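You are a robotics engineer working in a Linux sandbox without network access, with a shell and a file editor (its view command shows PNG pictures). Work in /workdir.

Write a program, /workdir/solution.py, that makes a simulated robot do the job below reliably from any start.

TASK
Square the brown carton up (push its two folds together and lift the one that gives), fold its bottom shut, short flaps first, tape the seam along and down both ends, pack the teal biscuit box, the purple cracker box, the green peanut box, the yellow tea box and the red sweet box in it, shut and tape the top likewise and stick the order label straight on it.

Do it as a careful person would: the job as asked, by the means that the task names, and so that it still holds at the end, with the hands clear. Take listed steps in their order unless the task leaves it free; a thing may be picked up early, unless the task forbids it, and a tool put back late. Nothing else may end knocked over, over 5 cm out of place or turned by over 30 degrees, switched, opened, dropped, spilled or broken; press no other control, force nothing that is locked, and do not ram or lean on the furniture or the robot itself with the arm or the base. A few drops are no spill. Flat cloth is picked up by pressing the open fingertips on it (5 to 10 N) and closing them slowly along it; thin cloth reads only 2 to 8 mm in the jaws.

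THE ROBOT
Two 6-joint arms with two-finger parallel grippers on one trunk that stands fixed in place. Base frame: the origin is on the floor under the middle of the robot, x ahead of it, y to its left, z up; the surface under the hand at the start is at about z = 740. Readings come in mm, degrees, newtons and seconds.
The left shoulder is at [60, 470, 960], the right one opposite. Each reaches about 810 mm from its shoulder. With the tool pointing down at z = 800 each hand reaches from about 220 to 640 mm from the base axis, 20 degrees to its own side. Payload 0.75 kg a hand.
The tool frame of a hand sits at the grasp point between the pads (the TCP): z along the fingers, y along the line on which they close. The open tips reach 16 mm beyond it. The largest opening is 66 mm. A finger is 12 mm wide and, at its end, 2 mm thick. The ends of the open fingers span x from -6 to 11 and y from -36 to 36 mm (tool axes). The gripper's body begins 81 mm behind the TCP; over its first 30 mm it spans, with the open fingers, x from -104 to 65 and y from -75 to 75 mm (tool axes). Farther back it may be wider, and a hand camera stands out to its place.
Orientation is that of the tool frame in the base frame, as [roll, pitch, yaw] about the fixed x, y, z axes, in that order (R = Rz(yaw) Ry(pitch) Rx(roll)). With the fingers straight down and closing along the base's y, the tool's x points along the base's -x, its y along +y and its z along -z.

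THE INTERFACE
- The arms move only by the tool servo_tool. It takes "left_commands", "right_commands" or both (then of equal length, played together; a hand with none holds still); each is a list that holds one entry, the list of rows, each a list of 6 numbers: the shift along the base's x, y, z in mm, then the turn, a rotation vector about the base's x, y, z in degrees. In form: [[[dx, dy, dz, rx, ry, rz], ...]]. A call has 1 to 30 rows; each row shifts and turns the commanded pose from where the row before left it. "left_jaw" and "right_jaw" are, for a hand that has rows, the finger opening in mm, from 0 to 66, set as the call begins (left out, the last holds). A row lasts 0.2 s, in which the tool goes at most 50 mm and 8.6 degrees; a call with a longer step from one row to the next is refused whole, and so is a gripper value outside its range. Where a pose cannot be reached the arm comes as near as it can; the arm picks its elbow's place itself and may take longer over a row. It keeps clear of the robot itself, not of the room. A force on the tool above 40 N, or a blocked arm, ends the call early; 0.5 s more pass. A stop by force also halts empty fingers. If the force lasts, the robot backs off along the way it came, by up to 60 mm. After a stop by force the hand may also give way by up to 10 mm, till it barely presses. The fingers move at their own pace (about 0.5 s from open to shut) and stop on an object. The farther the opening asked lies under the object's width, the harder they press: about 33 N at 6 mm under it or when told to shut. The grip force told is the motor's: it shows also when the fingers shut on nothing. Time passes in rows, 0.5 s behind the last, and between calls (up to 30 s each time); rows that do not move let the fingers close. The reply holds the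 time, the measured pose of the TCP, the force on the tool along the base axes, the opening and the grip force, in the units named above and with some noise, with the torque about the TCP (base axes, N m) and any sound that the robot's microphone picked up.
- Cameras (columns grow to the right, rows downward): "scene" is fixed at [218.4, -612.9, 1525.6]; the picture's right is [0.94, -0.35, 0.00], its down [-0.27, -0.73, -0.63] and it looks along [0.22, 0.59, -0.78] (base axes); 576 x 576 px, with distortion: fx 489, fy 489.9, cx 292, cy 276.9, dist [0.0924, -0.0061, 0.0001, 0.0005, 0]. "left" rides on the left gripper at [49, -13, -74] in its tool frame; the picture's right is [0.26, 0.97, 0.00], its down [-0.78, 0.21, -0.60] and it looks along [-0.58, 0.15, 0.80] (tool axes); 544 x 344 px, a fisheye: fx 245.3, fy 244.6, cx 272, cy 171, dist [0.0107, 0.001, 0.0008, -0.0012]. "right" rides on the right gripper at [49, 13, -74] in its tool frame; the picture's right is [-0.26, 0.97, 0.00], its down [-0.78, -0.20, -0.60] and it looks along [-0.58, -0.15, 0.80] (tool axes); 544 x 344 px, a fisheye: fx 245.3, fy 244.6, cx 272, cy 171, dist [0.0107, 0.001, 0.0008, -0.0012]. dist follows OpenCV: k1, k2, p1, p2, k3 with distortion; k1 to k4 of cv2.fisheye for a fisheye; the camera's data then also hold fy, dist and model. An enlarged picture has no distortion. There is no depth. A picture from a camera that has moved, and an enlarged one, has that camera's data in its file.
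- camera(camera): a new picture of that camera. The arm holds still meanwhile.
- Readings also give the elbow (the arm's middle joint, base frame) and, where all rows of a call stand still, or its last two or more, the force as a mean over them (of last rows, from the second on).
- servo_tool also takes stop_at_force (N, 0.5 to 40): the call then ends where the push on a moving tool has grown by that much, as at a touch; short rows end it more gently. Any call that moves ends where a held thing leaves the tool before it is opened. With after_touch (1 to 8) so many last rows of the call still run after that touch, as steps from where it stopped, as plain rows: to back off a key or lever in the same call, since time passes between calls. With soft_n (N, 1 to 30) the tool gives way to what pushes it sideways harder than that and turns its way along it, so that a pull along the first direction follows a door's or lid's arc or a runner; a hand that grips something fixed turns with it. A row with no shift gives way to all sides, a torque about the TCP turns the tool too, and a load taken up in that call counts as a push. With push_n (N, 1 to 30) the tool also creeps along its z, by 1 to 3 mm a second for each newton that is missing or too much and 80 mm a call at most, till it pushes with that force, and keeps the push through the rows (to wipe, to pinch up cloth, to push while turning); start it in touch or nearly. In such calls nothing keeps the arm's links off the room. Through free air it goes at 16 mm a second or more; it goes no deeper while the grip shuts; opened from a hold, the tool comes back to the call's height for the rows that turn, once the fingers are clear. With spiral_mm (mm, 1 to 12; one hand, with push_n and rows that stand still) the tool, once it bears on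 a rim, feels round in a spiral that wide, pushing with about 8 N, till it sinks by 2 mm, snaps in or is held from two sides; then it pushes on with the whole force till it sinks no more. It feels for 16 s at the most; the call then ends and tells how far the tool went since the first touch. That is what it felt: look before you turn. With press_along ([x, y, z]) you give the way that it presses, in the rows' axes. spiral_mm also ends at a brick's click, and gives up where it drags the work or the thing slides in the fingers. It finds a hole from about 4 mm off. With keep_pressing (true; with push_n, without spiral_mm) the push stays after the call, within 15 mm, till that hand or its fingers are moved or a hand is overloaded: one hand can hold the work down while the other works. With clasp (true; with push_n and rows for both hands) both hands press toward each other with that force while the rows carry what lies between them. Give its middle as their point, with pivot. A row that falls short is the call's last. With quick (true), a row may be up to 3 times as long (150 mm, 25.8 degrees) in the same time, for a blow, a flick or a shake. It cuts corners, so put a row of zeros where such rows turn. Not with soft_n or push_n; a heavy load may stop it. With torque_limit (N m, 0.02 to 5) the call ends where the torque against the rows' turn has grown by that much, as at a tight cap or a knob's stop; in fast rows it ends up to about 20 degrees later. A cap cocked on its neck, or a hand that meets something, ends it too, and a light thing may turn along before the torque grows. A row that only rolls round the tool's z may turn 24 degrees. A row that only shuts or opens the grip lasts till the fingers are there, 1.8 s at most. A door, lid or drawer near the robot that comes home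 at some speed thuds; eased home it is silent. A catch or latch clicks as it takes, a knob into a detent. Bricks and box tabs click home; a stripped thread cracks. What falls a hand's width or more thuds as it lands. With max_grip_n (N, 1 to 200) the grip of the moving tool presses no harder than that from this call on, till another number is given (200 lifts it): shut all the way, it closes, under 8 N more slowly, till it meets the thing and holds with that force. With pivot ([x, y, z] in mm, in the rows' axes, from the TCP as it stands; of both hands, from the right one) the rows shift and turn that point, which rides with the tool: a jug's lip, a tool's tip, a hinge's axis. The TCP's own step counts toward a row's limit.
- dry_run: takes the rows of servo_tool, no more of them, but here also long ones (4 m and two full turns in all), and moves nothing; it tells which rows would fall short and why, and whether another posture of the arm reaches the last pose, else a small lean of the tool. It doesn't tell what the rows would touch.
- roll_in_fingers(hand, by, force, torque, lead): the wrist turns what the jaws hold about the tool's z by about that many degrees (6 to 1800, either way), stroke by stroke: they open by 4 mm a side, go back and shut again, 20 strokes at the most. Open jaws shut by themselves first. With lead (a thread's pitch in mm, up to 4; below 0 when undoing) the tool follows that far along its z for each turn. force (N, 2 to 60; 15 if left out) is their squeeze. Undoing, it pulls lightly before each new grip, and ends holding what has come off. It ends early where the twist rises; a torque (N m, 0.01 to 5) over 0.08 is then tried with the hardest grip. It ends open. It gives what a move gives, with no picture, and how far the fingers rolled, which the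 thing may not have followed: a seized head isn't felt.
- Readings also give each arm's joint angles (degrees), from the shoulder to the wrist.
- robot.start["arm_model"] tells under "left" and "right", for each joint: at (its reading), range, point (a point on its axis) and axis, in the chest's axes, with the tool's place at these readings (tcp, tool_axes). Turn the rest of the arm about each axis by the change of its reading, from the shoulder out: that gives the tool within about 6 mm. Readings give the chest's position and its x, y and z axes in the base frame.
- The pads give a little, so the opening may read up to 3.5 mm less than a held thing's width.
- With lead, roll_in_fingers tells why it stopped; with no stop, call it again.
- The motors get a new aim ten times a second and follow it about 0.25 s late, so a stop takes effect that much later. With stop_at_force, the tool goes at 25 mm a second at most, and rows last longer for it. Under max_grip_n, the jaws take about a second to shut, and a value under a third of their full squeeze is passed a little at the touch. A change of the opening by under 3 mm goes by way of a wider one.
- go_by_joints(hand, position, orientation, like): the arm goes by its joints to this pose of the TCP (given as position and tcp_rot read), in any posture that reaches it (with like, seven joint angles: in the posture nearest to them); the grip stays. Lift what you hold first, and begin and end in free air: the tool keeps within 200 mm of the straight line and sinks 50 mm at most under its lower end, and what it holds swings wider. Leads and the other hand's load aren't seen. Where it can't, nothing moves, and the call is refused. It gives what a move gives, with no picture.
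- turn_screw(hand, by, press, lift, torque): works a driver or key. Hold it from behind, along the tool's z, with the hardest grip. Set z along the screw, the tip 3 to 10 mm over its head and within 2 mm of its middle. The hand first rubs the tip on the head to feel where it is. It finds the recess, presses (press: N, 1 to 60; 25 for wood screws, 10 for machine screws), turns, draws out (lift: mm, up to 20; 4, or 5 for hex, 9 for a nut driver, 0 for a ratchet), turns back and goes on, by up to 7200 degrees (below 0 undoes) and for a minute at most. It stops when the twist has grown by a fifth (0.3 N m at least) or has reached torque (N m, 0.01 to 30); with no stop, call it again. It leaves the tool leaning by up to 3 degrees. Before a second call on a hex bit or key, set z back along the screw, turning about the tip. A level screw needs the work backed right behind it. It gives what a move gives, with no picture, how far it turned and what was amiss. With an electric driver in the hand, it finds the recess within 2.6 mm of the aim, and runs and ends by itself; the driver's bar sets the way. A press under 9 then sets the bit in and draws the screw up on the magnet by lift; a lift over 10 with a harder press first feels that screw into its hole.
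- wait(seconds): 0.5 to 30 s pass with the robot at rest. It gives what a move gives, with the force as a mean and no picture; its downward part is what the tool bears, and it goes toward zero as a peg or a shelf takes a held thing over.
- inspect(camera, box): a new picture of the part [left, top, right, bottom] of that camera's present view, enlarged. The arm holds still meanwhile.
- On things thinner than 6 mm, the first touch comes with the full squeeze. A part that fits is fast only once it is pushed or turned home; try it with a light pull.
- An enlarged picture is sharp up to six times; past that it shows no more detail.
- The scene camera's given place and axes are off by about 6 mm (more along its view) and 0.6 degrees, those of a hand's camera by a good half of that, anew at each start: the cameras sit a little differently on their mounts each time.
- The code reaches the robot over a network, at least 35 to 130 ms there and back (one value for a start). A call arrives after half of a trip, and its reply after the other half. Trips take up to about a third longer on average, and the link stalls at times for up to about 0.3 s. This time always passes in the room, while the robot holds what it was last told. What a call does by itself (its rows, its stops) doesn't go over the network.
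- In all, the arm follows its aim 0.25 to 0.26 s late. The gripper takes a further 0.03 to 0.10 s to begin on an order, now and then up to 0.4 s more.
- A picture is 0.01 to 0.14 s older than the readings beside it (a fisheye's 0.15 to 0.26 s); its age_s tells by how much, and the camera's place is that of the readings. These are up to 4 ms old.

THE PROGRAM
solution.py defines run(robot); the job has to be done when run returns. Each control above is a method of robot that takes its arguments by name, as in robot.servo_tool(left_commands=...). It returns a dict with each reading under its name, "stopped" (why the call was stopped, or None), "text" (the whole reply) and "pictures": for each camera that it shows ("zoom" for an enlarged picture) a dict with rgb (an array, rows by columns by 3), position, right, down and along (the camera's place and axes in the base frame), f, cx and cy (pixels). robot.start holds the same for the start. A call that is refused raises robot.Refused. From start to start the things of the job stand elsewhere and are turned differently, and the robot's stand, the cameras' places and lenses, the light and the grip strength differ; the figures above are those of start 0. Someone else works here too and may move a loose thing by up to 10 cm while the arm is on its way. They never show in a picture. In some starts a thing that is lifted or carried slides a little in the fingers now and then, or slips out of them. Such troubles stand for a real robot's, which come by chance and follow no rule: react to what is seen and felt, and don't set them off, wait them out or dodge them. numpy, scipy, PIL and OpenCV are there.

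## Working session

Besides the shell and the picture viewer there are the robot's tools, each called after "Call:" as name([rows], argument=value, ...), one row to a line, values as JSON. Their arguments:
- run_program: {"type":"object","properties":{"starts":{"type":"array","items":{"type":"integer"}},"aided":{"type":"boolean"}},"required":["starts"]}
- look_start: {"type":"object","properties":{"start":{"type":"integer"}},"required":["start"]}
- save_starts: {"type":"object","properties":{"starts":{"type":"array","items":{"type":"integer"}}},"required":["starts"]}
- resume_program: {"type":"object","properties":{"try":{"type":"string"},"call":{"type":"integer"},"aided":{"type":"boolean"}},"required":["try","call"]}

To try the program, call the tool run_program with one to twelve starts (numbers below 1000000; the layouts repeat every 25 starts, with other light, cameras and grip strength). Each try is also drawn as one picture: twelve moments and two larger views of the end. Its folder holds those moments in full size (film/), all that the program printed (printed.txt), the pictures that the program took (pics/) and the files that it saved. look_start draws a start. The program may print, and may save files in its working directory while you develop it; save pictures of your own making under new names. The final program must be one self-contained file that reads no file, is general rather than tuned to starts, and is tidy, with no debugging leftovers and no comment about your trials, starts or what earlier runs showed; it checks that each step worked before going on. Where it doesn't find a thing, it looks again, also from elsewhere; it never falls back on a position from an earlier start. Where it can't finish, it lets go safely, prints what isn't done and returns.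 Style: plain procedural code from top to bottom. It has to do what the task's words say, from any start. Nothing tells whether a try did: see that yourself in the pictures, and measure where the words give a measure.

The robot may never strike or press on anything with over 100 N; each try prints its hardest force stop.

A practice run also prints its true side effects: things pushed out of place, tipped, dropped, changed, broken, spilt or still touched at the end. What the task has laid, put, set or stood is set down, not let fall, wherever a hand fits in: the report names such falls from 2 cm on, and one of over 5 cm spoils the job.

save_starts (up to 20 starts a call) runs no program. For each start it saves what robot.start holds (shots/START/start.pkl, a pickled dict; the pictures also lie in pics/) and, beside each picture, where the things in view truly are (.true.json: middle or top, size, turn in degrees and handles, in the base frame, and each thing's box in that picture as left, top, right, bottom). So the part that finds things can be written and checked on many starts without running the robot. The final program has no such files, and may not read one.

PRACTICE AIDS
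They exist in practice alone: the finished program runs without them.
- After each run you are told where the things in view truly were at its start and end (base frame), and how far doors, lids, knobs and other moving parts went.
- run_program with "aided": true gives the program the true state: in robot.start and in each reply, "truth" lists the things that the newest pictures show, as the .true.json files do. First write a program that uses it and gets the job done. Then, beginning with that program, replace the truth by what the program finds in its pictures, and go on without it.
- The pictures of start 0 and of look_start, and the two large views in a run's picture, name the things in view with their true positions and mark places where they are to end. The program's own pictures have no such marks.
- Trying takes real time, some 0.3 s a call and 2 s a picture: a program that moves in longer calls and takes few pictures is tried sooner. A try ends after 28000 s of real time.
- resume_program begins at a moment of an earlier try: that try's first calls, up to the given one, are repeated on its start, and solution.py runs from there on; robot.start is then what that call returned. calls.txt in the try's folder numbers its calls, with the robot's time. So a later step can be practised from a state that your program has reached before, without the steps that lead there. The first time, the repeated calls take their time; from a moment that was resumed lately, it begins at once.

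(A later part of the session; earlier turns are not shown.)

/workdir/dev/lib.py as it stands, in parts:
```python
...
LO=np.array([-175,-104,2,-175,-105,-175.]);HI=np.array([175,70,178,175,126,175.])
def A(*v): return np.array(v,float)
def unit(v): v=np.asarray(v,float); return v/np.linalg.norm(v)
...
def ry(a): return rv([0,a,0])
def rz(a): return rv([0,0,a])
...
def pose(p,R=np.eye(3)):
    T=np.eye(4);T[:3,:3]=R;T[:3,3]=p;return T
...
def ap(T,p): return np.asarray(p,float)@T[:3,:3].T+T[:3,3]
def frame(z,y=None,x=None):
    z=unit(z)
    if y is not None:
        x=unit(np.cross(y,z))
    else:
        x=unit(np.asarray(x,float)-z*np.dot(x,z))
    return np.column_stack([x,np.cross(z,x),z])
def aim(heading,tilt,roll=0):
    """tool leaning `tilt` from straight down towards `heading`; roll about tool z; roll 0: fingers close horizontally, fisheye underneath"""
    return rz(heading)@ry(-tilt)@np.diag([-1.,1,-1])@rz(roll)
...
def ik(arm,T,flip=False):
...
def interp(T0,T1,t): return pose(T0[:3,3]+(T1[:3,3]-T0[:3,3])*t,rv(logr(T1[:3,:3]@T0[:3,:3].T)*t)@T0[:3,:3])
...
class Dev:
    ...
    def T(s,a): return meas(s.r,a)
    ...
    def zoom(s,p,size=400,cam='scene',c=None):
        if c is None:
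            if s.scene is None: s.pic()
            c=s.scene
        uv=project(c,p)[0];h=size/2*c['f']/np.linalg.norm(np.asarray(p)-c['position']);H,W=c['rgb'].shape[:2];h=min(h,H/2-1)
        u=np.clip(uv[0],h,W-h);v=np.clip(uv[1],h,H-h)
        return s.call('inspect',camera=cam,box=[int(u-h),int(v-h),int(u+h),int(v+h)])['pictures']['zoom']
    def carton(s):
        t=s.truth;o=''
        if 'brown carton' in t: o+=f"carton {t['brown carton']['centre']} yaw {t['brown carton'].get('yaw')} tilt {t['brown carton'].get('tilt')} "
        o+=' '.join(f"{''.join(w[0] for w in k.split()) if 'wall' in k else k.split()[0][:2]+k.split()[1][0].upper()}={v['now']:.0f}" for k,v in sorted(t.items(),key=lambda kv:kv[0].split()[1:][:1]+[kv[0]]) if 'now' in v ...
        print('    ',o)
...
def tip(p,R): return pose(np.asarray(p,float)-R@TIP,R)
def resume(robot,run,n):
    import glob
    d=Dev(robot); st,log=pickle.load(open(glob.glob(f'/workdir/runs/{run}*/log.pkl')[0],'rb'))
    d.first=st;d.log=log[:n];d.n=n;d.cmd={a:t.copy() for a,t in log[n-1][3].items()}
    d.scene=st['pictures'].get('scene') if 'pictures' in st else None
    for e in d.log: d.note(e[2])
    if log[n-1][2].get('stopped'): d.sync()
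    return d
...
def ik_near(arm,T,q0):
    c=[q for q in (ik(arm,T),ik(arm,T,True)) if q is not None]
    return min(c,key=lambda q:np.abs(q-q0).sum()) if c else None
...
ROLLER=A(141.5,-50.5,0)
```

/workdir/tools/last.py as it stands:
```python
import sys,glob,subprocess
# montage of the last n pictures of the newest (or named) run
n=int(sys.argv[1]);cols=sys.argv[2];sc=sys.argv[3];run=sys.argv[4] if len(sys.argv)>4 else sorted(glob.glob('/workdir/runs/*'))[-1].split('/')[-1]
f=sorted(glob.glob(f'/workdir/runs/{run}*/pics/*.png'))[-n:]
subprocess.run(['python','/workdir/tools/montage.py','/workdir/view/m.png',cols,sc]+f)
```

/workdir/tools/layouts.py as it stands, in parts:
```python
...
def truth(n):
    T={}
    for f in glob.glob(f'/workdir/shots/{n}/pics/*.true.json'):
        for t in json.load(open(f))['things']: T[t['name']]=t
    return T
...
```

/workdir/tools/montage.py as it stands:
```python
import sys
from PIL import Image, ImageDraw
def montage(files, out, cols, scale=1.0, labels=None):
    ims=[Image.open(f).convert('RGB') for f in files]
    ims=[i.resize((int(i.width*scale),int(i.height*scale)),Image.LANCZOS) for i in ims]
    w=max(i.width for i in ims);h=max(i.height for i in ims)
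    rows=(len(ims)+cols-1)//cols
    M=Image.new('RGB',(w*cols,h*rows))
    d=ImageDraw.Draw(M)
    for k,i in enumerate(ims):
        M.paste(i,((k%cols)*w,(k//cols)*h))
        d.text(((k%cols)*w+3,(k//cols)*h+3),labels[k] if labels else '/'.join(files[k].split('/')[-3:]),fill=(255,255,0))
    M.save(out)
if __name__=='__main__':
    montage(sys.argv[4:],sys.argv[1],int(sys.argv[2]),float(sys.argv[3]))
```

```bash
cd /workdir
cat > /tmp/f.py <<'E'
import sys;sys.path.insert(0,'/workdir/dev')
from lib import *
def path(c,head,top,beta,roll):
    H=pose(A(-48,-17.7,0),aim(0,beta,roll))
    Z=rz(head+180);u=Z@A(1,0,0);o=[]
    for s,z,lean in ((126,-55,5),(126,12,5),(60,12,-10),(0,12,-25),(-60,12,-40),(-126,12,-55),(-126,-65,-55),(-126,-65,-35)):
        R=Z@ry(lean)@np.column_stack([A(0,0,-1),A(1,0,0),A(0,-1,0)])
        o.append(pose(A(*c,top+z)+s*u-R@ROLLER,R)@H)
    return o
def score(P):
    best=(-99,0,None)
    for flip in (False,True):
        q=ik('right',P[0],flip);m=99;jump=0;Q=[]
        if q is None: return best
        for a,b in zip(P,P[1:]):
            for t in np.linspace(0,1,4)[1:]:
                n=ik_near('right',interp(a,b,t),q)
                if n is None: return best
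                jump=max(jump,np.abs(n-q).max());q=n;m=min(m,(q-LO).min(),(HI-q).min(),q[2]-A0);Q.append(q)
        if m>best[0]: best=(m,jump,np.abs(np.array(Q)[:,4]).min())
    return best
for beta,roll in ((0,0),(35,0),(0,180),(65,180)):
  print('beta',beta,'roll',roll)
  for c in ((400,-190),(400,-90)):
    for top in (927,854):
        print('  ',c,top,' '.join('%d:%3.0f/%-3.0f'%(h,*score(path(c,h,top,beta,roll))[:2]) for h in (90,105,120,135,150,165,180,195)))
E
python /tmp/f.py
```

```text
beta 0 roll 0
   (400, -190) 927 90: 17/15  105: -2/25  120:  2/339 135:  2/341 150: -4/342 165: -2/352 180:  9/14  195: 14/27 
   (400, -190) 854 90: 10/14  105: -2/344 120: -0/347 135: -2/348 150: -4/349 165: -1/350 180:  8/13  195: 13/20 
   (400, -90) 927 90:-99/0   105:  9/22  120:  4/340 135: -3/345 150:  1/346 165: -3/347 180: 21/16  195:-99/0  
   (400, -90) 854 90:-99/0   105:  2/19  120: -0/347 135: -2/347 150: -1/350 165: -2/349 180: 18/14  195:-99/0  
beta 35 roll 0
   (400, -190) 927 90:-99/0   105:-99/0   120:  1/340 135:  3/340 150: 16/155 165: 28/143 180:-99/0   195:-99/0  
   (400, -190) 854 90:-99/0   105:  7/140 120:  0/146 135:  5/324 150: 13/311 165: 28/273 180: 10/57  195:-99/0  
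   (400, -90) 927 90:-99/0   105:-99/0   120:-99/0   135:  3/342 150:  4/341 165:  2/338 180:-99/0   195:-99/0  
   (400, -90) 854 90:-99/0   105:-99/0   120:-99/0   135:  9/151 150: 12/326 165: 16/307 180:  9/96  195:-99/0  
beta 0 roll 180
   (400, -190) 927 90: 17/15  105: 31/25  120: 40/24  135: 42/22  150: 32/21  165: 18/23  180:  9/14  195:  9/27 
   (400, -190) 854 90: 10/14  105: 23/16  120: 33/15  135: 33/14  150: 27/13  165: 16/15  180:  8/13  195: 12/20 
   (400, -90) 927 90:-99/0   105:  9/22  120: 28/20  135: 41/19  150: 49/17  165: 38/17  180: 25/16  195:-99/0  
   (400, -90) 854 90:-99/0   105:  2/19  120: 20/13  135: 31/13  150: 39/12  165: 31/12  180: 21/14  195:-99/0  
beta 65 roll 180
   (400, -190) 927 90:-99/0   105:-99/0   120:-99/0   135: 22/9   150: 28/17  165:-99/0   180:-99/0   195:-99/0  
   (400, -190) 854 90:-99/0   105:-99/0   120:-99/0   135: 29/10  150: 42/12  165: 26/23  180:-99/0   195:-99/0  
   (400, -90) 927 90:-99/0   105:-99/0   120:-99/0   135:-99/0   150:-99/0   165:-99/0   180:-99/0   195:-99/0  
   (400, -90) 854 90:-99/0   105:-99/0   120:-99/0   135:-99/0   150: 29/13  165:-99/0   180:-99/0   195:-99/0  
```

```bash
cd /workdir; cat >> dev/lib.py <<'E'
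KP={'brown carton':(0,0,-76.75),'back wall':(0,0,76.75),'left wall':(0,111.75,0),'right wall':(0,-111.75,0)}
for _e,_s in (('bottom',-1),('top',1)):
    KP.update({f'front {_e} flap':(_s*55.5,0,-76.75),f'back {_e} flap':(_s*55.5,0,76.75),f'left {_e} flap':(_s*51.5,111.75,0),f'right {_e} flap':(_s*51.5,-111.75,0)})
def carton_truth(d):
    """x: towards the top end, y: towards the left wall, z: towards the back wall"""
    a=[];b=[]
    for k,v in d.truth.items():
        if k in KP: a.append(KP[k]);b.append(v['pivot'] if 'flap' in k else v['centre'])
    a=np.array(a,float);b=np.array(b,float)
    R=Rot.align_vectors(b-b.mean(0),a-a.mean(0))[0].as_matrix()
    return pose(b.mean(0)-R@a.mean(0),R)
def kshow(d,tag=''):
    K=carton_truth(d);print('  K',tag,K[:3,3],'x',np.round(K[:3,0],2).tolist(),'y',np.round(K[:3,1],2).tolist(),end='');d.truth.pop('brown carton',0);d.carton();return K
def shift(T,v): return pose(T[:3,3]+np.asarray(v,float),T[:3,:3])
E
cat > solution.py <<'E'
import sys;sys.path.insert(0,'/workdir/dev')
from lib import *
def run(robot):
    d=resume(robot,'028',41)
    K=kshow(d)
    t=unit(A(.62,.74,-.22));s=unit(np.cross(t,A(0,1,0)))
    RR=frame(t,y=s)
    if RR[1,0]<0: RR=frame(t,y=-s)
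    P=A(-18,0,30)
    RL=aim(-55,65)
    def hands(K,gap):
        return tip(ap(K,P+A(0,113.5+gap,0)),RL),K@tip(P-A(0,113.5+gap,0),RR)
    L,R=hands(K,25);print(ik('right',R),ik('right',R,True))
    d.path(left=[shift(L,(0,30,60)),L],right=[shift(R,(0,-30,60)),R],lj=0,rj=50,hold=1,tag='beside')
    L,R=hands(K,-18);d.path(left=L,right=R,v=8,hold=1,tag='squeeze');kshow(d)
    p0=ap(K,P);p1=A(420,-80,740+131.5-P[0])
    def Kat(f,lift,yaw):
        Rk=rz(yaw)@ry(90*f);p=p0+(p1-p0)*f+A(0,0,lift);return pose(p-Rk@P,Rk)
    for f,lift,yaw in ((0,30,-3),(.25,55,5),(.5,55,15),(.75,45,30),(1,20,45),(1,-6,45)):
        L,R=hands(Kat(f,lift,yaw),-18);d.path(left=L,right=R,v=15,w=5,tag=f if f in(.5,1) else None);kshow(d)
    d.zoom(A(420,-80,860),450)
    L,R=hands(Kat(1,-6,45),25);d.path(left=L,right=R,v=8);kshow(d)
    d.path(left=shift(L,(-60,100,120)),right=shift(R,(0,-100,120)));d.zoom(A(420,-80,860),450);kshow(d)
E
```

```text
(no output)
```

Call:
resume_program(try="028_start2", call=41, aided=true)

```text
start 2: the program ran to its end; ended at 78 s after 12 calls; force stops 0; side effects: none; picture: runs/029_start2/film.png
truly, at the start (base frame, mm): brown carton middle [434.0, 50.0, 742.0], turned -90.0 degrees; teal biscuit box middle [359.0, 225.0, 758.0], turned 2.0 degrees; brown carton inside top [384.0, 50.0, 818.0], turned -90.0 degrees; purple cracker box middle [319.0, 326.0, 760.0], turned 175.0 degrees; green peanut box middle [509.0, 253.0, 757.0], turned -135.0 degrees; yellow tea box middle [667.0, 123.0, 761.0], turned 96.0 degrees; red sweet box middle [606.0, 313.0, 753.0], turned -93.0 degrees; order label middle [649.0, -145.0, 815.0], turned -90.0 degrees; brown carton back bottom flap middle [340.0, -100.0, 751.0], turned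 to 0.0 degrees (shut 90.0, open 0.0); brown carton front bottom flap middle [340.0, 50.0, 742.0], turned to 0.0 degrees (shut 90.0, open 0.0); brown carton back wall middle [434.0, -100.0, 751.0], turned to 178.0 degrees (shut 90.0, open 0.0); brown carton left bottom flap middle [344.0, 85.0, 748.0], turned to 0.0 degrees (shut 90.0, open 0.0); brown carton left wall middle [434.0, 85.0, 748.0], turned to 2.0 degrees (shut 90.0, open 0.0); brown carton back top flap middle [528.0, -100.0, 751.0], turned to 0.0 degrees (shut 90.0, open 0.0); brown carton front top flap middle [528.0, 50.0, 742.0], turned to 0.0 degrees (shut 90.0, open 0.0); brown carton left top flap middle [524.0, 85.0, 748.0], turned to 0.0 degrees (shut 90.0, open 0.0)
truly, at the end (base frame, mm): brown carton middle [401.0, -84.0, 857.0], turned -78.0 degrees; teal biscuit box middle [356.0, 227.0, 758.0], turned 3.0 degrees; brown carton inside top [446.0, -74.0, 936.0], turned -78.0 degrees; purple cracker box middle [319.0, 326.0, 760.0], turned 175.0 degrees; green peanut box middle [509.0, 253.0, 757.0], turned -135.0 degrees; yellow tea box middle [667.0, 123.0, 761.0], turned 96.0 degrees; red sweet box middle [606.0, 313.0, 753.0], turned -93.0 degrees; order label middle [649.0, -145.0, 817.0], turned -90.0 degrees; brown carton right wall middle [485.0, -158.0, 890.0], turned to 106.9 degrees (shut 90.0, open 0.0); brown carton left bottom flap middle [397.0, 52.0, 970.0], turned to -0.6 degrees (shut 90.0, open 0.0); brown carton right bottom flap middle [445.0, -167.0, 971.0], turned to -0.0 degrees (shut 90.0, open 0.0); brown carton left wall middle [437.0, 60.0, 890.0], turned to 106.9 degrees (shut 90.0, open 0.0); brown carton right top flap middle [525.0, -150.0, 810.0], turned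 to -0.7 degrees (shut 90.0, open 0.0); brown carton front bottom flap middle [360.0, -93.0, 941.0], turned to 0.2 degrees (shut 90.0, open 0.0); brown carton back bottom flap middle [478.0, -22.0, 1007.0], turned to 0.8 degrees (shut 90.0, open 0.0); brown carton left top flap middle [476.0, 69.0, 810.0], turned to -0.0 degrees (shut 90.0, open 0.0)
truly, parts that move: brown carton back bottom flap turns from 90 (shut) to 0 (open) degrees: 0 at the start, 0 to 0.8 on the way, 0.8 at the end; brown carton front bottom flap turns from 90 (shut) to 0 (open) degrees: 0 at the start, 0 to 0.2 on the way, 0.2 at the end; brown carton back wall turns from 90 (shut) to 0 (open) degrees: 178 at the start, 45 to 178 on the way, 73.1 at the end; brown carton left bottom flap turns from 90 (shut) to 0 (open) degrees: 0 at the start, -0.6 to 0 on the way, -0.6 at the end; brown carton left wall turns from 90 (shut) to 0 (open) degrees: 2 at the start, 2 to 135 on the way, 106.9 at the end; brown carton back top flap turns from 90 (shut) to 0 (open) degrees: 0 at the start, 0 to 0 on the way, 0 at the end; brown carton front top flap turns from 90 (shut) to 0 (open) degrees: 0 at the start, 0 to 4 on the way, 4 at the end; brown carton left top flap turns from 90 (shut) to 0 (open) degrees: 0 at the start, 0 to 0 on the way, -0 at the end
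 7.4 -4.5] w0.0 |R p[ 473.8 -162.7  934.9] e[-1.6  1.   1.9] er[-1.8  0.2  0.3] F[-10.9  -4.2   1.3] w50.2 >>left hand out of reach, approached as far as the arm can: row 6 (row 6: joint 4, 6 at its end (1 is at the shoulder); short by 7.0 mm and 2.0 degrees) >>stops so far: 1, the hardest at 40 N
  K  [453.5 -48.3 892.3] x [0.68, 0.15, -0.72] y [-0.21, 0.98, 0.01]     baB=1 frB=0 leB=-1 riB=-0 riT=-0 bw=53 lw=127 rw=127
[48] REACH t=75.8 |L p[367.4  26.7 923.3] e[22.6 28.2  4.8] er[ 2.   0.1 -2.7] F[ 8.8  8.3 -1.7] w0.0 |R p[ 485.3 -162.6  930.8] e[-13.9  -7.5  13. ] er[  8.2 -11.9  -9.7] F[-12.1  -5.9   1.6] w50.2 >>left hand out of reach, approached as far as the arm can: row 2 (row 2: joint 4, 6 at its end (1 is at the shoulder); short by 9.0 mm and 1.0 degrees) >>stops so far: 1, the hardest at 40 N
  K  [454.4 -48.7 891.8] x [0.61, 0.18, -0.77] y [-0.28, 0.96, -0.0]     baB=1 frB=0 leB=-1 riB=-0 riT=-0 bw=53 lw=127 rw=127
[49] REACH t=76.6 |L p[365.9  24.6 924.9] e[21.1 26.1 32.4] er[ 1.8 -0.4 -3.1] F[ 9.8 11.2  2.3] w0.0 |R p[ 489.4 -160.3  920.7] e[-9.8 -5.2 28.9] er[ 6.3 -8.8 -7.2] F[-14.9  -7.    0.6] w50.2 >>left hand out of reach, approached as far as the arm can: row 1 (row 1: joint 4, 6 at its end (1 is at the shoulder); short by 8.0 mm and 1.0 degrees) >>stops so far: 1, the hardest at 40 N
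  K  [454.7 -44.9 890.6] x [0.56, 0.18, -0.81] y [-0.32, 0.95, -0.02]     baB=1 frB=0 leB=-1 riB=-0 riT=-1 bw=50 lw=130 rw=130
[51] REACH t=77.6 |L p[361.7  22.2 926.5] e[47.3 -6.7 34. ] er[ 0.9 -1.  -3.7] F[14.5  4.9  3.9] w0.0 |R p[ 497.5 -163.1  911.4] e[-32.1  22.4  19.6] er[ 4.4 -6.5 -5.1] F[-16.6  -6.3   1.2] w50.2 >>left hand out of reach, approached as far as the arm can: row 2 (row 2: joint 4, 6 at its end (1 is at the shoulder); short by 9.0 mm and 1.0 degrees) >>stops so far: 1, the hardest at 40 N
  K  [461.9 -46.  889.9] x [0.56, 0.14, -0.82] y [-0.34, 0.94, -0.07]     baB=1 frB=0 leB=-1 riB=-0 frT=4 riT=-1 bw=51 lw=129 rw=129
[52] REACH t=78.4 |L p[351.9  35.9 933.3] e[ 97.5 -93.  -79.2] er[ 0.9 -0.7 -3.6] F[15.8  0.4 -3.2] w0.0 |R p[ 503.9 -187.7  928.9] e[-25.7  97.8 -82.9] er[ 3.4 -5.1 -3.9] F[-13.1  -4.2  -0.5] w50.2 >>left hand out of reach, approached as far as the arm can: row 1 (row 1: joint 4, 6 at its end (1 is at the shoulder); short by 12.0 mm and 1.0 degrees) >>stops so far: 1, the hardest at 40 N
  K  [460.8 -48.9 890.2] x [0.44, 0.1, -0.89] y [-0.28, 0.96, -0.03]     baB=1 frB=0 leB=-1 riB=-0 leT=-0 riT=-1 bw=73 lw=107 rw=107
```

```bash
cd /workdir; python tools/last.py 2 2 0.8; head -5 runs/029*/printed.txt | cut -c1-260
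```

```text
  K  [442.9 -37.  818.3] x [1.0, -0.05, -0.0] y [0.05, 1.0, -0.01]     baB=0 leB=0 riB=-0 baT=0 riT=-0 bw=88 rw=92
[ 33.1  28.9 139.4 165.1  65.2 -72.3] [ 33.1  28.9 139.4 -14.9 -65.2 107.7]
[42] beside t=66.8 |L p[425.4 115.4 860. ] e[0.8 1.8 4.2] er[0.6 0.  0.2] F[-4.6  3.5  4.4] w0.0 |R p[ 404.7 -184.6  853.6] e[-4.2  2.6  0.4] er[-2.1  1.7 -1.1] F[-3.8 -3.5  6.1] w50.2 >>stops so far: 1, the hardest at 40 N
[43] squeeze t=68.7 |L p[439.6  90.3 857. ] e[17.2 19.7  0.7] er[0.4 0.3 3.4] F[-4.6 13.8  4.9] w0.0 |R p[ 417.7 -157.6  856. ] e[  6.6 -13.4   3.3] er[-2.   1.5 -3.6] F[ -7.1 -14.2   6.1] w50.2 >>stops so far: 1, the hardest at 40 N
  K  [459.8 -21.1 818.3] x [1.0, -0.09, -0.0] y [0.09, 1.0, -0.02]     baB=0 leB=0 riB=-0 baT=0 leT=0 riT=-0 bw=86 lw=94 rw=94
```

View /workdir/view/m.png

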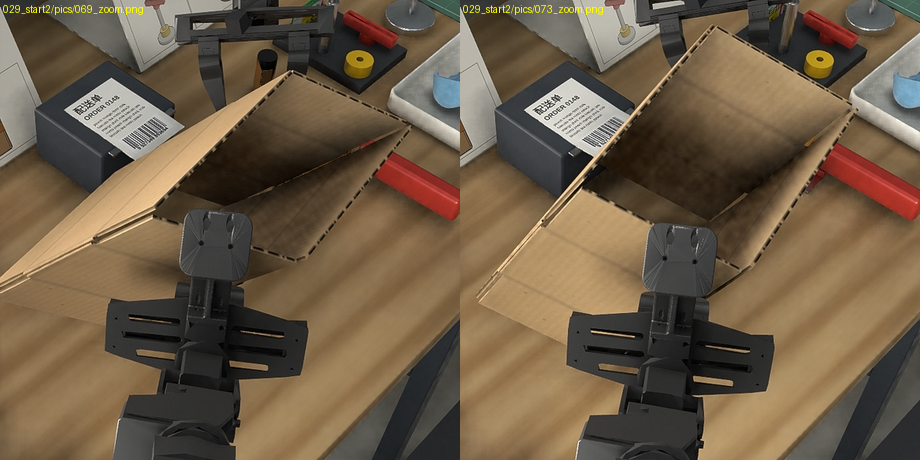

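```bash
cd /workdir; ls; ls runs | tail -5
```

```text
dev
pics
runs
shots
solution.py
start0
tools
view
025_start2
026_start2
027_start2
028_start2
029_start2
```

```bash
cd /workdir; cat dev/lib.py; cat solution.py; ls dev tools
```

```text
"""development helpers (not the final program)"""
import numpy as np, cv2, json, pickle, time
from scipy.spatial.transform import Rotation as Rot
from PIL import Image
np.set_printoptions(precision=1,suppress=True,linewidth=200)
SH={'left':np.array([60,470,960.]),'right':np.array([60,-470,960.])}
SG={'left':-1.,'right':1.}
L1=305.94;L2=300.;L3=199.7;A0=11.31
LO=np.array([-175,-104,2,-175,-105,-175.]);HI=np.array([175,70,178,175,126,175.])
def A(*v): return np.array(v,float)
def unit(v): v=np.asarray(v,float); return v/np.linalg.norm(v)
def rv(v): return Rot.from_rotvec(np.asarray(v,float),degrees=True).as_matrix()
def rx(a): return rv([a,0,0])
def ry(a): return rv([0,a,0])
def rz(a): return rv([0,0,a])
def logr(R): return Rot.from_matrix(R).as_rotvec(degrees=True)
def pose(p,R=np.eye(3)):
    T=np.eye(4);T[:3,:3]=R;T[:3,3]=p;return T
def inv(T): return pose(-T[:3,:3].T@T[:3,3],T[:3,:3].T)
def ap(T,p): return np.asarray(p,float)@T[:3,:3].T+T[:3,3]
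def frame(z,y=None,x=None):
    z=unit(z)
    if y is not None:
        x=unit(np.cross(y,z))
    else:
        x=unit(np.asarray(x,float)-z*np.dot(x,z))
    return np.column_stack([x,np.cross(z,x),z])
def aim(heading,tilt,roll=0):
    """tool leaning `tilt` from straight down towards `heading`; roll about tool z; roll 0: fingers close horizontally, fisheye underneath"""
    return rz(heading)@ry(-tilt)@np.diag([-1.,1,-1])@rz(roll)
def fk(arm,q,full=False):
    s=SG[arm]
    R=rz(s*q[0]); R2=R@ry(q[1]); e=SH[arm]+R2@A(60,0,300)
    R3=R2@ry(q[2]); w=e+R3@A(0,0,L2)
    R6=R3@rz(s*q[3])@ry(q[4])@rz(s*q[5])
    T=pose(w+R6[:,2]*L3,R6)
    return (T,e,w) if full else T
def ik(arm,T,flip=False):
    s=SG[arm]; w=T[:3,3]-T[:3,2]*L3-SH[arm]
    h=np.degrees(np.arctan2(w[1],w[0])); r=np.hypot(w[0],w[1]); d=np.linalg.norm(w)
    c=(d*d-L1*L1-L2*L2)/(2*L1*L2)
    if abs(c)>1: return None
    b=np.arccos(c); q2=np.degrees(np.arctan2(r,w[2])-np.arctan2(L2*np.sin(b),L1+L2*c))-A0; q3=np.degrees(b)+A0
    M=(rz(h)@ry(q2+q3)).T@T[:3,:3]
    q5=np.degrees(np.arccos(np.clip(M[2,2],-1,1))); q4=np.degrees(np.arctan2(M[1,2],M[0,2])); q6=np.degrees(np.arctan2(M[2,1],-M[2,0]))
    if flip: q5=-q5;q4=(q4+360)%360-180;q6=(q6+360)%360-180
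    return A(s*h,q2,q3,s*q4,q5,s*q6)
def margin(arm,T,flip=False):
    q=ik(arm,T,flip)
    if q is None: return -99
    return min((q-LO).min(),(HI-q).min(),q[2]-A0)
def meas(r,arm): return pose(r[arm+'_position'],Rot.from_euler('xyz',r[arm+'_tcp_rot'],degrees=True).as_matrix())
def joints(r,arm): return np.delete(np.array(r[arm+'_joint angles']),2)
def cam_R(c): 
    u,_,vt=np.linalg.svd(np.column_stack([c['right'],c['down'],c['along']])); return u@vt
def project(c,P,T=None):
    if T is None: T=pose(c['position'],cam_R(c))
    q=(np.asarray(P,float).reshape(-1,3)-T[:3,3])@T[:3,:3]
    fx=c['f'];fy=c.get('fy',fx);m=c.get('model')
    if m=='fisheye':
        r=np.hypot(q[:,0],q[:,1])+1e-9; t=np.arctan2(r,q[:,2]); k=c['dist']
        td=t*(1+k[0]*t**2+k[1]*t**4+k[2]*t**6+k[3]*t**8); x=q[:,0]/r*td;y=q[:,1]/r*td
    else:
        x=q[:,0]/q[:,2];y=q[:,1]/q[:,2]
        if m:
            k=c['dist'];r2=x*x+y*y;g=1+k[0]*r2+k[1]*r2**2+k[4]*r2**3
            x,y=x*g+2*k[2]*x*y+k[3]*(r2+2*x*x),y*g+k[2]*(r2+2*y*y)+2*k[3]*x*y
    return np.column_stack([x*fx+c['cx'],y*fy+c['cy']])
def rays(c,uv,T=None):
    if T is None: T=pose(c['position'],cam_R(c))
    uv=np.asarray(uv,float).reshape(-1,2);fx=c['f'];fy=c.get('fy',fx);m=c.get('model')
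    x=(uv[:,0]-c['cx'])/fx;y=(uv[:,1]-c['cy'])/fy
    if m=='fisheye':
        td=np.hypot(x,y)+1e-9;t=td.copy();k=c['dist']
        for _ in range(8): t=td/(1+k[0]*t**2+k[1]*t**4+k[2]*t**6+k[3]*t**8)
        d=np.column_stack([x/td*np.sin(t),y/td*np.sin(t),np.cos(t)])
    else:
        if m:
            k=c['dist'];x0,y0=x.copy(),y.copy()
            for _ in range(8):
                r2=x*x+y*y;g=1+k[0]*r2+k[1]*r2**2+k[4]*r2**3
                x,y=(x0-2*k[2]*x*y-k[3]*(r2+2*x*x))/g,(y0-k[2]*(r2+2*y*y)-2*k[3]*x*y)/g
        d=np.column_stack([x,y,np.ones_like(x)]);d/=np.linalg.norm(d,axis=1)[:,None]
    return T[:3,3],d@T[:3,:3].T
def on_plane(c,uv,z,T=None):
    o,d=rays(c,uv,T); return o+d*((z-o[2])/d[:,2])[:,None]
def interp(T0,T1,t): return pose(T0[:3,3]+(T1[:3,3]-T0[:3,3])*t,rv(logr(T1[:3,:3]@T0[:3,:3].T)*t)@T0[:3,:3])
def nrows(T0,T1,v,w): return max(1,int(np.ceil(max(np.linalg.norm(T1[:3,3]-T0[:3,3])/v,np.linalg.norm(logr(T1[:3,:3]@T0[:3,:3].T))/w)-1e-6)))
class Dev:
    def __init__(s,robot,cmd=None):
        s.robot=robot;s.r=robot.start;s.n=0;s.log=[];s.truth={}
        s.cmd={a:meas(s.r,a) for a in SH} if 'left_position' in s.r else None
        s.scene=None
        s.note(s.r)
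    def note(s,r):
        if 'left_position' in r: s.r=r
        s.truth={t['name'].replace('brown carton ',''):t for t in r.get('truth',[])}
        if 'scene' in r.get('pictures',{}): s.scene=r['pictures']['scene']
    def call(s,name,**kw):
        r=getattr(s.robot,name)(**kw);s.n+=1;s.note(r)
        s.log.append((name,kw,r,{a:t.copy() for a,t in s.cmd.items()} if s.cmd else None));return r
    def sync(s,arms=('left','right')):
        if s.cmd is None or 'left_position' not in s.r: s.call('wait',seconds=0.5); s.cmd={}
        for a in arms: s.cmd[a]=meas(s.r,a)
    def T(s,a): return meas(s.r,a)
    def show(s,tag='',arms=('left','right')):
        r=s.r;o=f"[{s.n}] {tag} t={r['time_s']}"
        for a in arms:
            T=meas(r,a);c=s.cmd[a]
            o+=f" |{a[0].upper()} p{T[:3,3]} e{T[:3,3]-c[:3,3]} er{logr(T[:3,:3]@c[:3,:3].T)} F{np.array(r[a+'_contact_force'])} w{r[a+'_gripper_width']}"
        if r['stopped']: o+=' STOP '+str(r['stopped'])
        for l in r['text'].split('\n'):
            if not l.startswith(('time_s','left_','right_','chest','left joints','right joints')) and l.strip(): o+=' >>'+l
        print(o)
    def path(s,left=None,right=None,v=40,w=8,lj=None,rj=None,hold=0,tag=None,**kw):
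        """left/right: pose or list of poses (equal lengths)"""
        P={a:([p] if isinstance(p,np.ndarray) else list(p)) for a,p in (('left',left),('right',right)) if p is not None}
        n=max(len(p) for p in P.values())
        for a in P: P[a]=P[a]+[P[a][-1]]*(n-len(P[a]))
        cur={a:s.cmd[a] for a in P};seq={a:[] for a in P}
        for k in range(n):
            m=max(nrows(cur[a],P[a][k],v,w) for a in P)
            for a in P:
                seq[a]+=[interp(cur[a],P[a][k],(i+1)/m) for i in range(m)];cur[a]=P[a][k]
        for a in P: seq[a]+=[cur[a]]*hold
        N=len(next(iter(seq.values())))
        for i in range(0,N,30):
            args=dict(kw)
            for a in P:
                rows=[];c=s.cmd[a]
                for T in seq[a][i:i+30]:
                    rows.append([float(x) for x in np.r_[T[:3,3]-c[:3,3],logr(T[:3,:3]@c[:3,:3].T)]]);c=T
                args[a+'_commands']=[rows];s.cmd[a]=c
                j=lj if a=='left' else rj
                if j is not None: args[a+'_jaw']=j
            r=s.call('servo_tool',**args)
            if 'out of reach' in r['text']:
                s.show('REACH',list(P)); s.sync(list(P)); return r
            if r['stopped']:
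                s.show(tag or 'stopped',list(P)); s.sync(list(P)); return r
        if tag is not None: s.show(tag,list(P))
        return r
    def go(s,a,T,jaw=None,**kw): return s.path(**{a:T,a[0]+'j':jaw},**kw)
    def rel(s,a,d,**kw):
        T=s.cmd[a].copy();T[:3,3]+=d;return s.go(a,T,**kw)
    def jaw(s,a,j,n=3,**kw): return s.go(a,s.cmd[a],jaw=j,hold=n-1,**kw)
    def pic(s,cam='scene'): return s.call('camera',camera=cam)['pictures'][cam]
    def zoom(s,p,size=400,cam='scene',c=None):
        if c is None:
            if s.scene is None: s.pic()
            c=s.scene
        uv=project(c,p)[0];h=size/2*c['f']/np.linalg.norm(np.asarray(p)-c['position']);H,W=c['rgb'].shape[:2];h=min(h,H/2-1)
        u=np.clip(uv[0],h,W-h);v=np.clip(uv[1],h,H-h)
        return s.call('inspect',camera=cam,box=[int(u-h),int(v-h),int(u+h),int(v+h)])['pictures']['zoom']
    def carton(s):
        t=s.truth;o=''
        if 'brown carton' in t: o+=f"carton {t['brown carton']['centre']} yaw {t['brown carton'].get('yaw')} tilt {t['brown carton'].get('tilt')} "
        o+=' '.join(f"{''.join(w[0] for w in k.split()) if 'wall' in k else k.split()[0][:2]+k.split()[1][0].upper()}={v['now']:.0f}" for k,v in sorted(t.items(),key=lambda kv:kv[0].split()[1:][:1]+[kv[0]]) if 'now' in v)
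        print('    ',o)
    def save(s,name='log.pkl'): pickle.dump((s.robot.start,s.log),open(name,'wb'))
def load(run,n):
    import glob
    f=glob.glob(f'/workdir/runs/{run}*/pics/{n:03d}_*.png')[0] if isinstance(n,int) else glob.glob(f'/workdir/runs/{run}*/pics/{n}.png')[0]
    c=json.load(open(f[:-4]+'.json'));c['rgb']=np.array(Image.open(f).convert('RGB'))
    for k in ('position','right','down','along'): c[k]=np.array(c[k],float)
    return c
def ortho(c,T,u0,u1,v0,v1,res=1.,grid=0,Tc=None):
    """picture of the plane z=0 of frame T; columns = x of T, rows = -y of T"""
    u=np.arange(u0,u1,res);v=np.arange(v1,v0,-res);U,V=np.meshgrid(u,v)
    uv=project(c,ap(T,np.column_stack([U.ravel(),V.ravel(),0*U.ravel()])),Tc).astype(np.float32).reshape(*U.shape,2)
    im=cv2.remap(c['rgb'],uv[...,0]-0.5,uv[...,1]-0.5,cv2.INTER_CUBIC)
    if grid:
        o=im.copy()
        for x in range(int(np.ceil(u0/grid))*grid,int(u1),grid):
            k=int(round((x-u0)/res));cv2.line(o,(k,0),(k,im.shape[0]),(0,255,255),1);cv2.putText(im,str(x),(k+1,10),0,0.35,(255,255,255))
        for y in range(int(np.ceil(v0/grid))*grid,int(v1),grid):
            k=int(round((v1-y)/res));cv2.line(o,(0,k),(im.shape[1],k),(0,255,255),1);cv2.putText(im,str(y),(0,k-1),0,0.35,(255,255,255))
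        im=cv2.addWeighted(im,0.75,o,0.25,0)
    return im
def put(ims,cols=1,name='/workdir/view/m.png',scale=1):
    h=max(i.shape[0] for i in ims);w=max(i.shape[1] for i in ims);R=(len(ims)+cols-1)//cols
    M=np.zeros((h*R,w*cols,3),np.uint8)
    for k,i in enumerate(ims):
        if i.ndim==2: i=np.dstack([i]*3)
        M[k//cols*h:k//cols*h+i.shape[0],k%cols*w:k%cols*w+i.shape[1]]=i
    if scale!=1: M=cv2.resize(M,None,fx=scale,fy=scale,interpolation=cv2.INTER_AREA)
    Image.fromarray(M).save(name)
TIP=A(2.5,0,16)
def tip(p,R): return pose(np.asarray(p,float)-R@TIP,R)
def resume(robot,run,n):
    import glob
    d=Dev(robot); st,log=pickle.load(open(glob.glob(f'/workdir/runs/{run}*/log.pkl')[0],'rb'))
    d.first=st;d.log=log[:n];d.n=n;d.cmd={a:t.copy() for a,t in log[n-1][3].items()}
    d.scene=st['pictures'].get('scene') if 'pictures' in st else None
    for e in d.log: d.note(e[2])
    if log[n-1][2].get('stopped'): d.sync()
    return d
def _save(s,name='log.pkl'): pickle.dump((getattr(s,'first',s.robot.start),s.log),open(name,'wb'))
Dev.save=_save
def jac(arm,q):
    """6x6: (m/rad ; rad/rad)"""
    T=fk(arm,q);J=np.zeros((6,6))
    for i in range(6):
        dq=q.copy();dq[i]+=1e-3;U=fk(arm,dq)
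        J[:3,i]=(U[:3,3]-T[:3,3])/1000/np.radians(1e-3);J[3:,i]=logr(U[:3,:3]@T[:3,:3].T)/1e-3
    return J
def ik_near(arm,T,q0):
    c=[q for q in (ik(arm,T),ik(arm,T,True)) if q is not None]
    return min(c,key=lambda q:np.abs(q-q0).sum()) if c else None
KJ=A(62,220,230,60,100,20)
def push(arm,T,F,M=(0,0,0)):
    """command that makes the tool at T press with force F (N) on the world"""
    q=ik(arm,T)
    dq=np.degrees(jac(arm,q).T@np.r_[F,M]/KJ)
    return fk(arm,q+dq)
def wall(d):
    t=d.truth
    for k in ('left wall','right wall'):
        if k in t: return t[k]['now']
    return 180-t['back wall']['now']
import atexit
_init=Dev.__init__
def _init2(s,*a,**k):
    _init(s,*a,**k);atexit.register(s.save)
Dev.__init__=_init2
def thing(d,name):
    t=d.truth.get(name)
    return None if t is None else {k:v for k,v in t.items() if k not in('box','name','size','foot_top_z')}
def gun_truth(d):
    t=d.truth['red tape gun'];T=d.T('right');c=A(*t['centre']);v=c-A(*t['handles'][0])
    y=T[:3,1];x=unit(v-y*np.dot(v,y))
    return pose(c,np.column_stack([x,y,np.cross(x,y)]))
ROLLER=A(141.5,-50.5,0)
KP={'brown carton':(0,0,-76.75),'back wall':(0,0,76.75),'left wall':(0,111.75,0),'right wall':(0,-111.75,0)}
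for _e,_s in (('bottom',-1),('top',1)):
    KP.update({f'front {_e} flap':(_s*55.5,0,-76.75),f'back {_e} flap':(_s*55.5,0,76.75),f'left {_e} flap':(_s*51.5,111.75,0),f'right {_e} flap':(_s*51.5,-111.75,0)})
def carton_truth(d):
    """x: towards the top end, y: towards the left wall, z: towards the back wall"""
    a=[];b=[]
    for k,v in d.truth.items():
        if k in KP: a.append(KP[k]);b.append(v['pivot'] if 'flap' in k else v['centre'])
    a=np.array(a,float);b=np.array(b,float)
    R=Rot.align_vectors(b-b.mean(0),a-a.mean(0))[0].as_matrix()
    return pose(b.mean(0)-R@a.mean(0),R)
def kshow(d,tag=''):
    K=carton_truth(d);print('  K',tag,K[:3,3],'x',np.round(K[:3,0],2).tolist(),'y',np.round(K[:3,1],2).tolist(),end='');d.truth.pop('brown carton',0);d.carton();return K
def shift(T,v): return pose(T[:3,3]+np.asarray(v,float),T[:3,:3])
import sys;sys.path.insert(0,'/workdir/dev')
from lib import *
def run(robot):
    d=resume(robot,'028',41)
    K=kshow(d)
    t=unit(A(.62,.74,-.22));s=unit(np.cross(t,A(0,1,0)))
    RR=frame(t,y=s)
    if RR[1,0]<0: RR=frame(t,y=-s)
    P=A(-18,0,30)
    RL=aim(-55,65)
    def hands(K,gap):
        return tip(ap(K,P+A(0,113.5+gap,0)),RL),K@tip(P-A(0,113.5+gap,0),RR)
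    L,R=hands(K,25);print(ik('right',R),ik('right',R,True))
    d.path(left=[shift(L,(0,30,60)),L],right=[shift(R,(0,-30,60)),R],lj=0,rj=50,hold=1,tag='beside')
    L,R=hands(K,-18);d.path(left=L,right=R,v=8,hold=1,tag='squeeze');kshow(d)
    p0=ap(K,P);p1=A(420,-80,740+131.5-P[0])
    def Kat(f,lift,yaw):
        Rk=rz(yaw)@ry(90*f);p=p0+(p1-p0)*f+A(0,0,lift);return pose(p-Rk@P,Rk)
    for f,lift,yaw in ((0,30,-3),(.25,55,5),(.5,55,15),(.75,45,30),(1,20,45),(1,-6,45)):
        L,R=hands(Kat(f,lift,yaw),-18);d.path(left=L,right=R,v=15,w=5,tag=f if f in(.5,1) else None);kshow(d)
    d.zoom(A(420,-80,860),450)
    L,R=hands(Kat(1,-6,45),25);d.path(left=L,right=R,v=8);kshow(d)
    d.path(left=shift(L,(-60,100,120)),right=shift(R,(0,-100,120)));d.zoom(A(420,-80,860),450);kshow(d)
dev:
__pycache__
lib.py

tools:
last.py
layouts.py
montage.py
```

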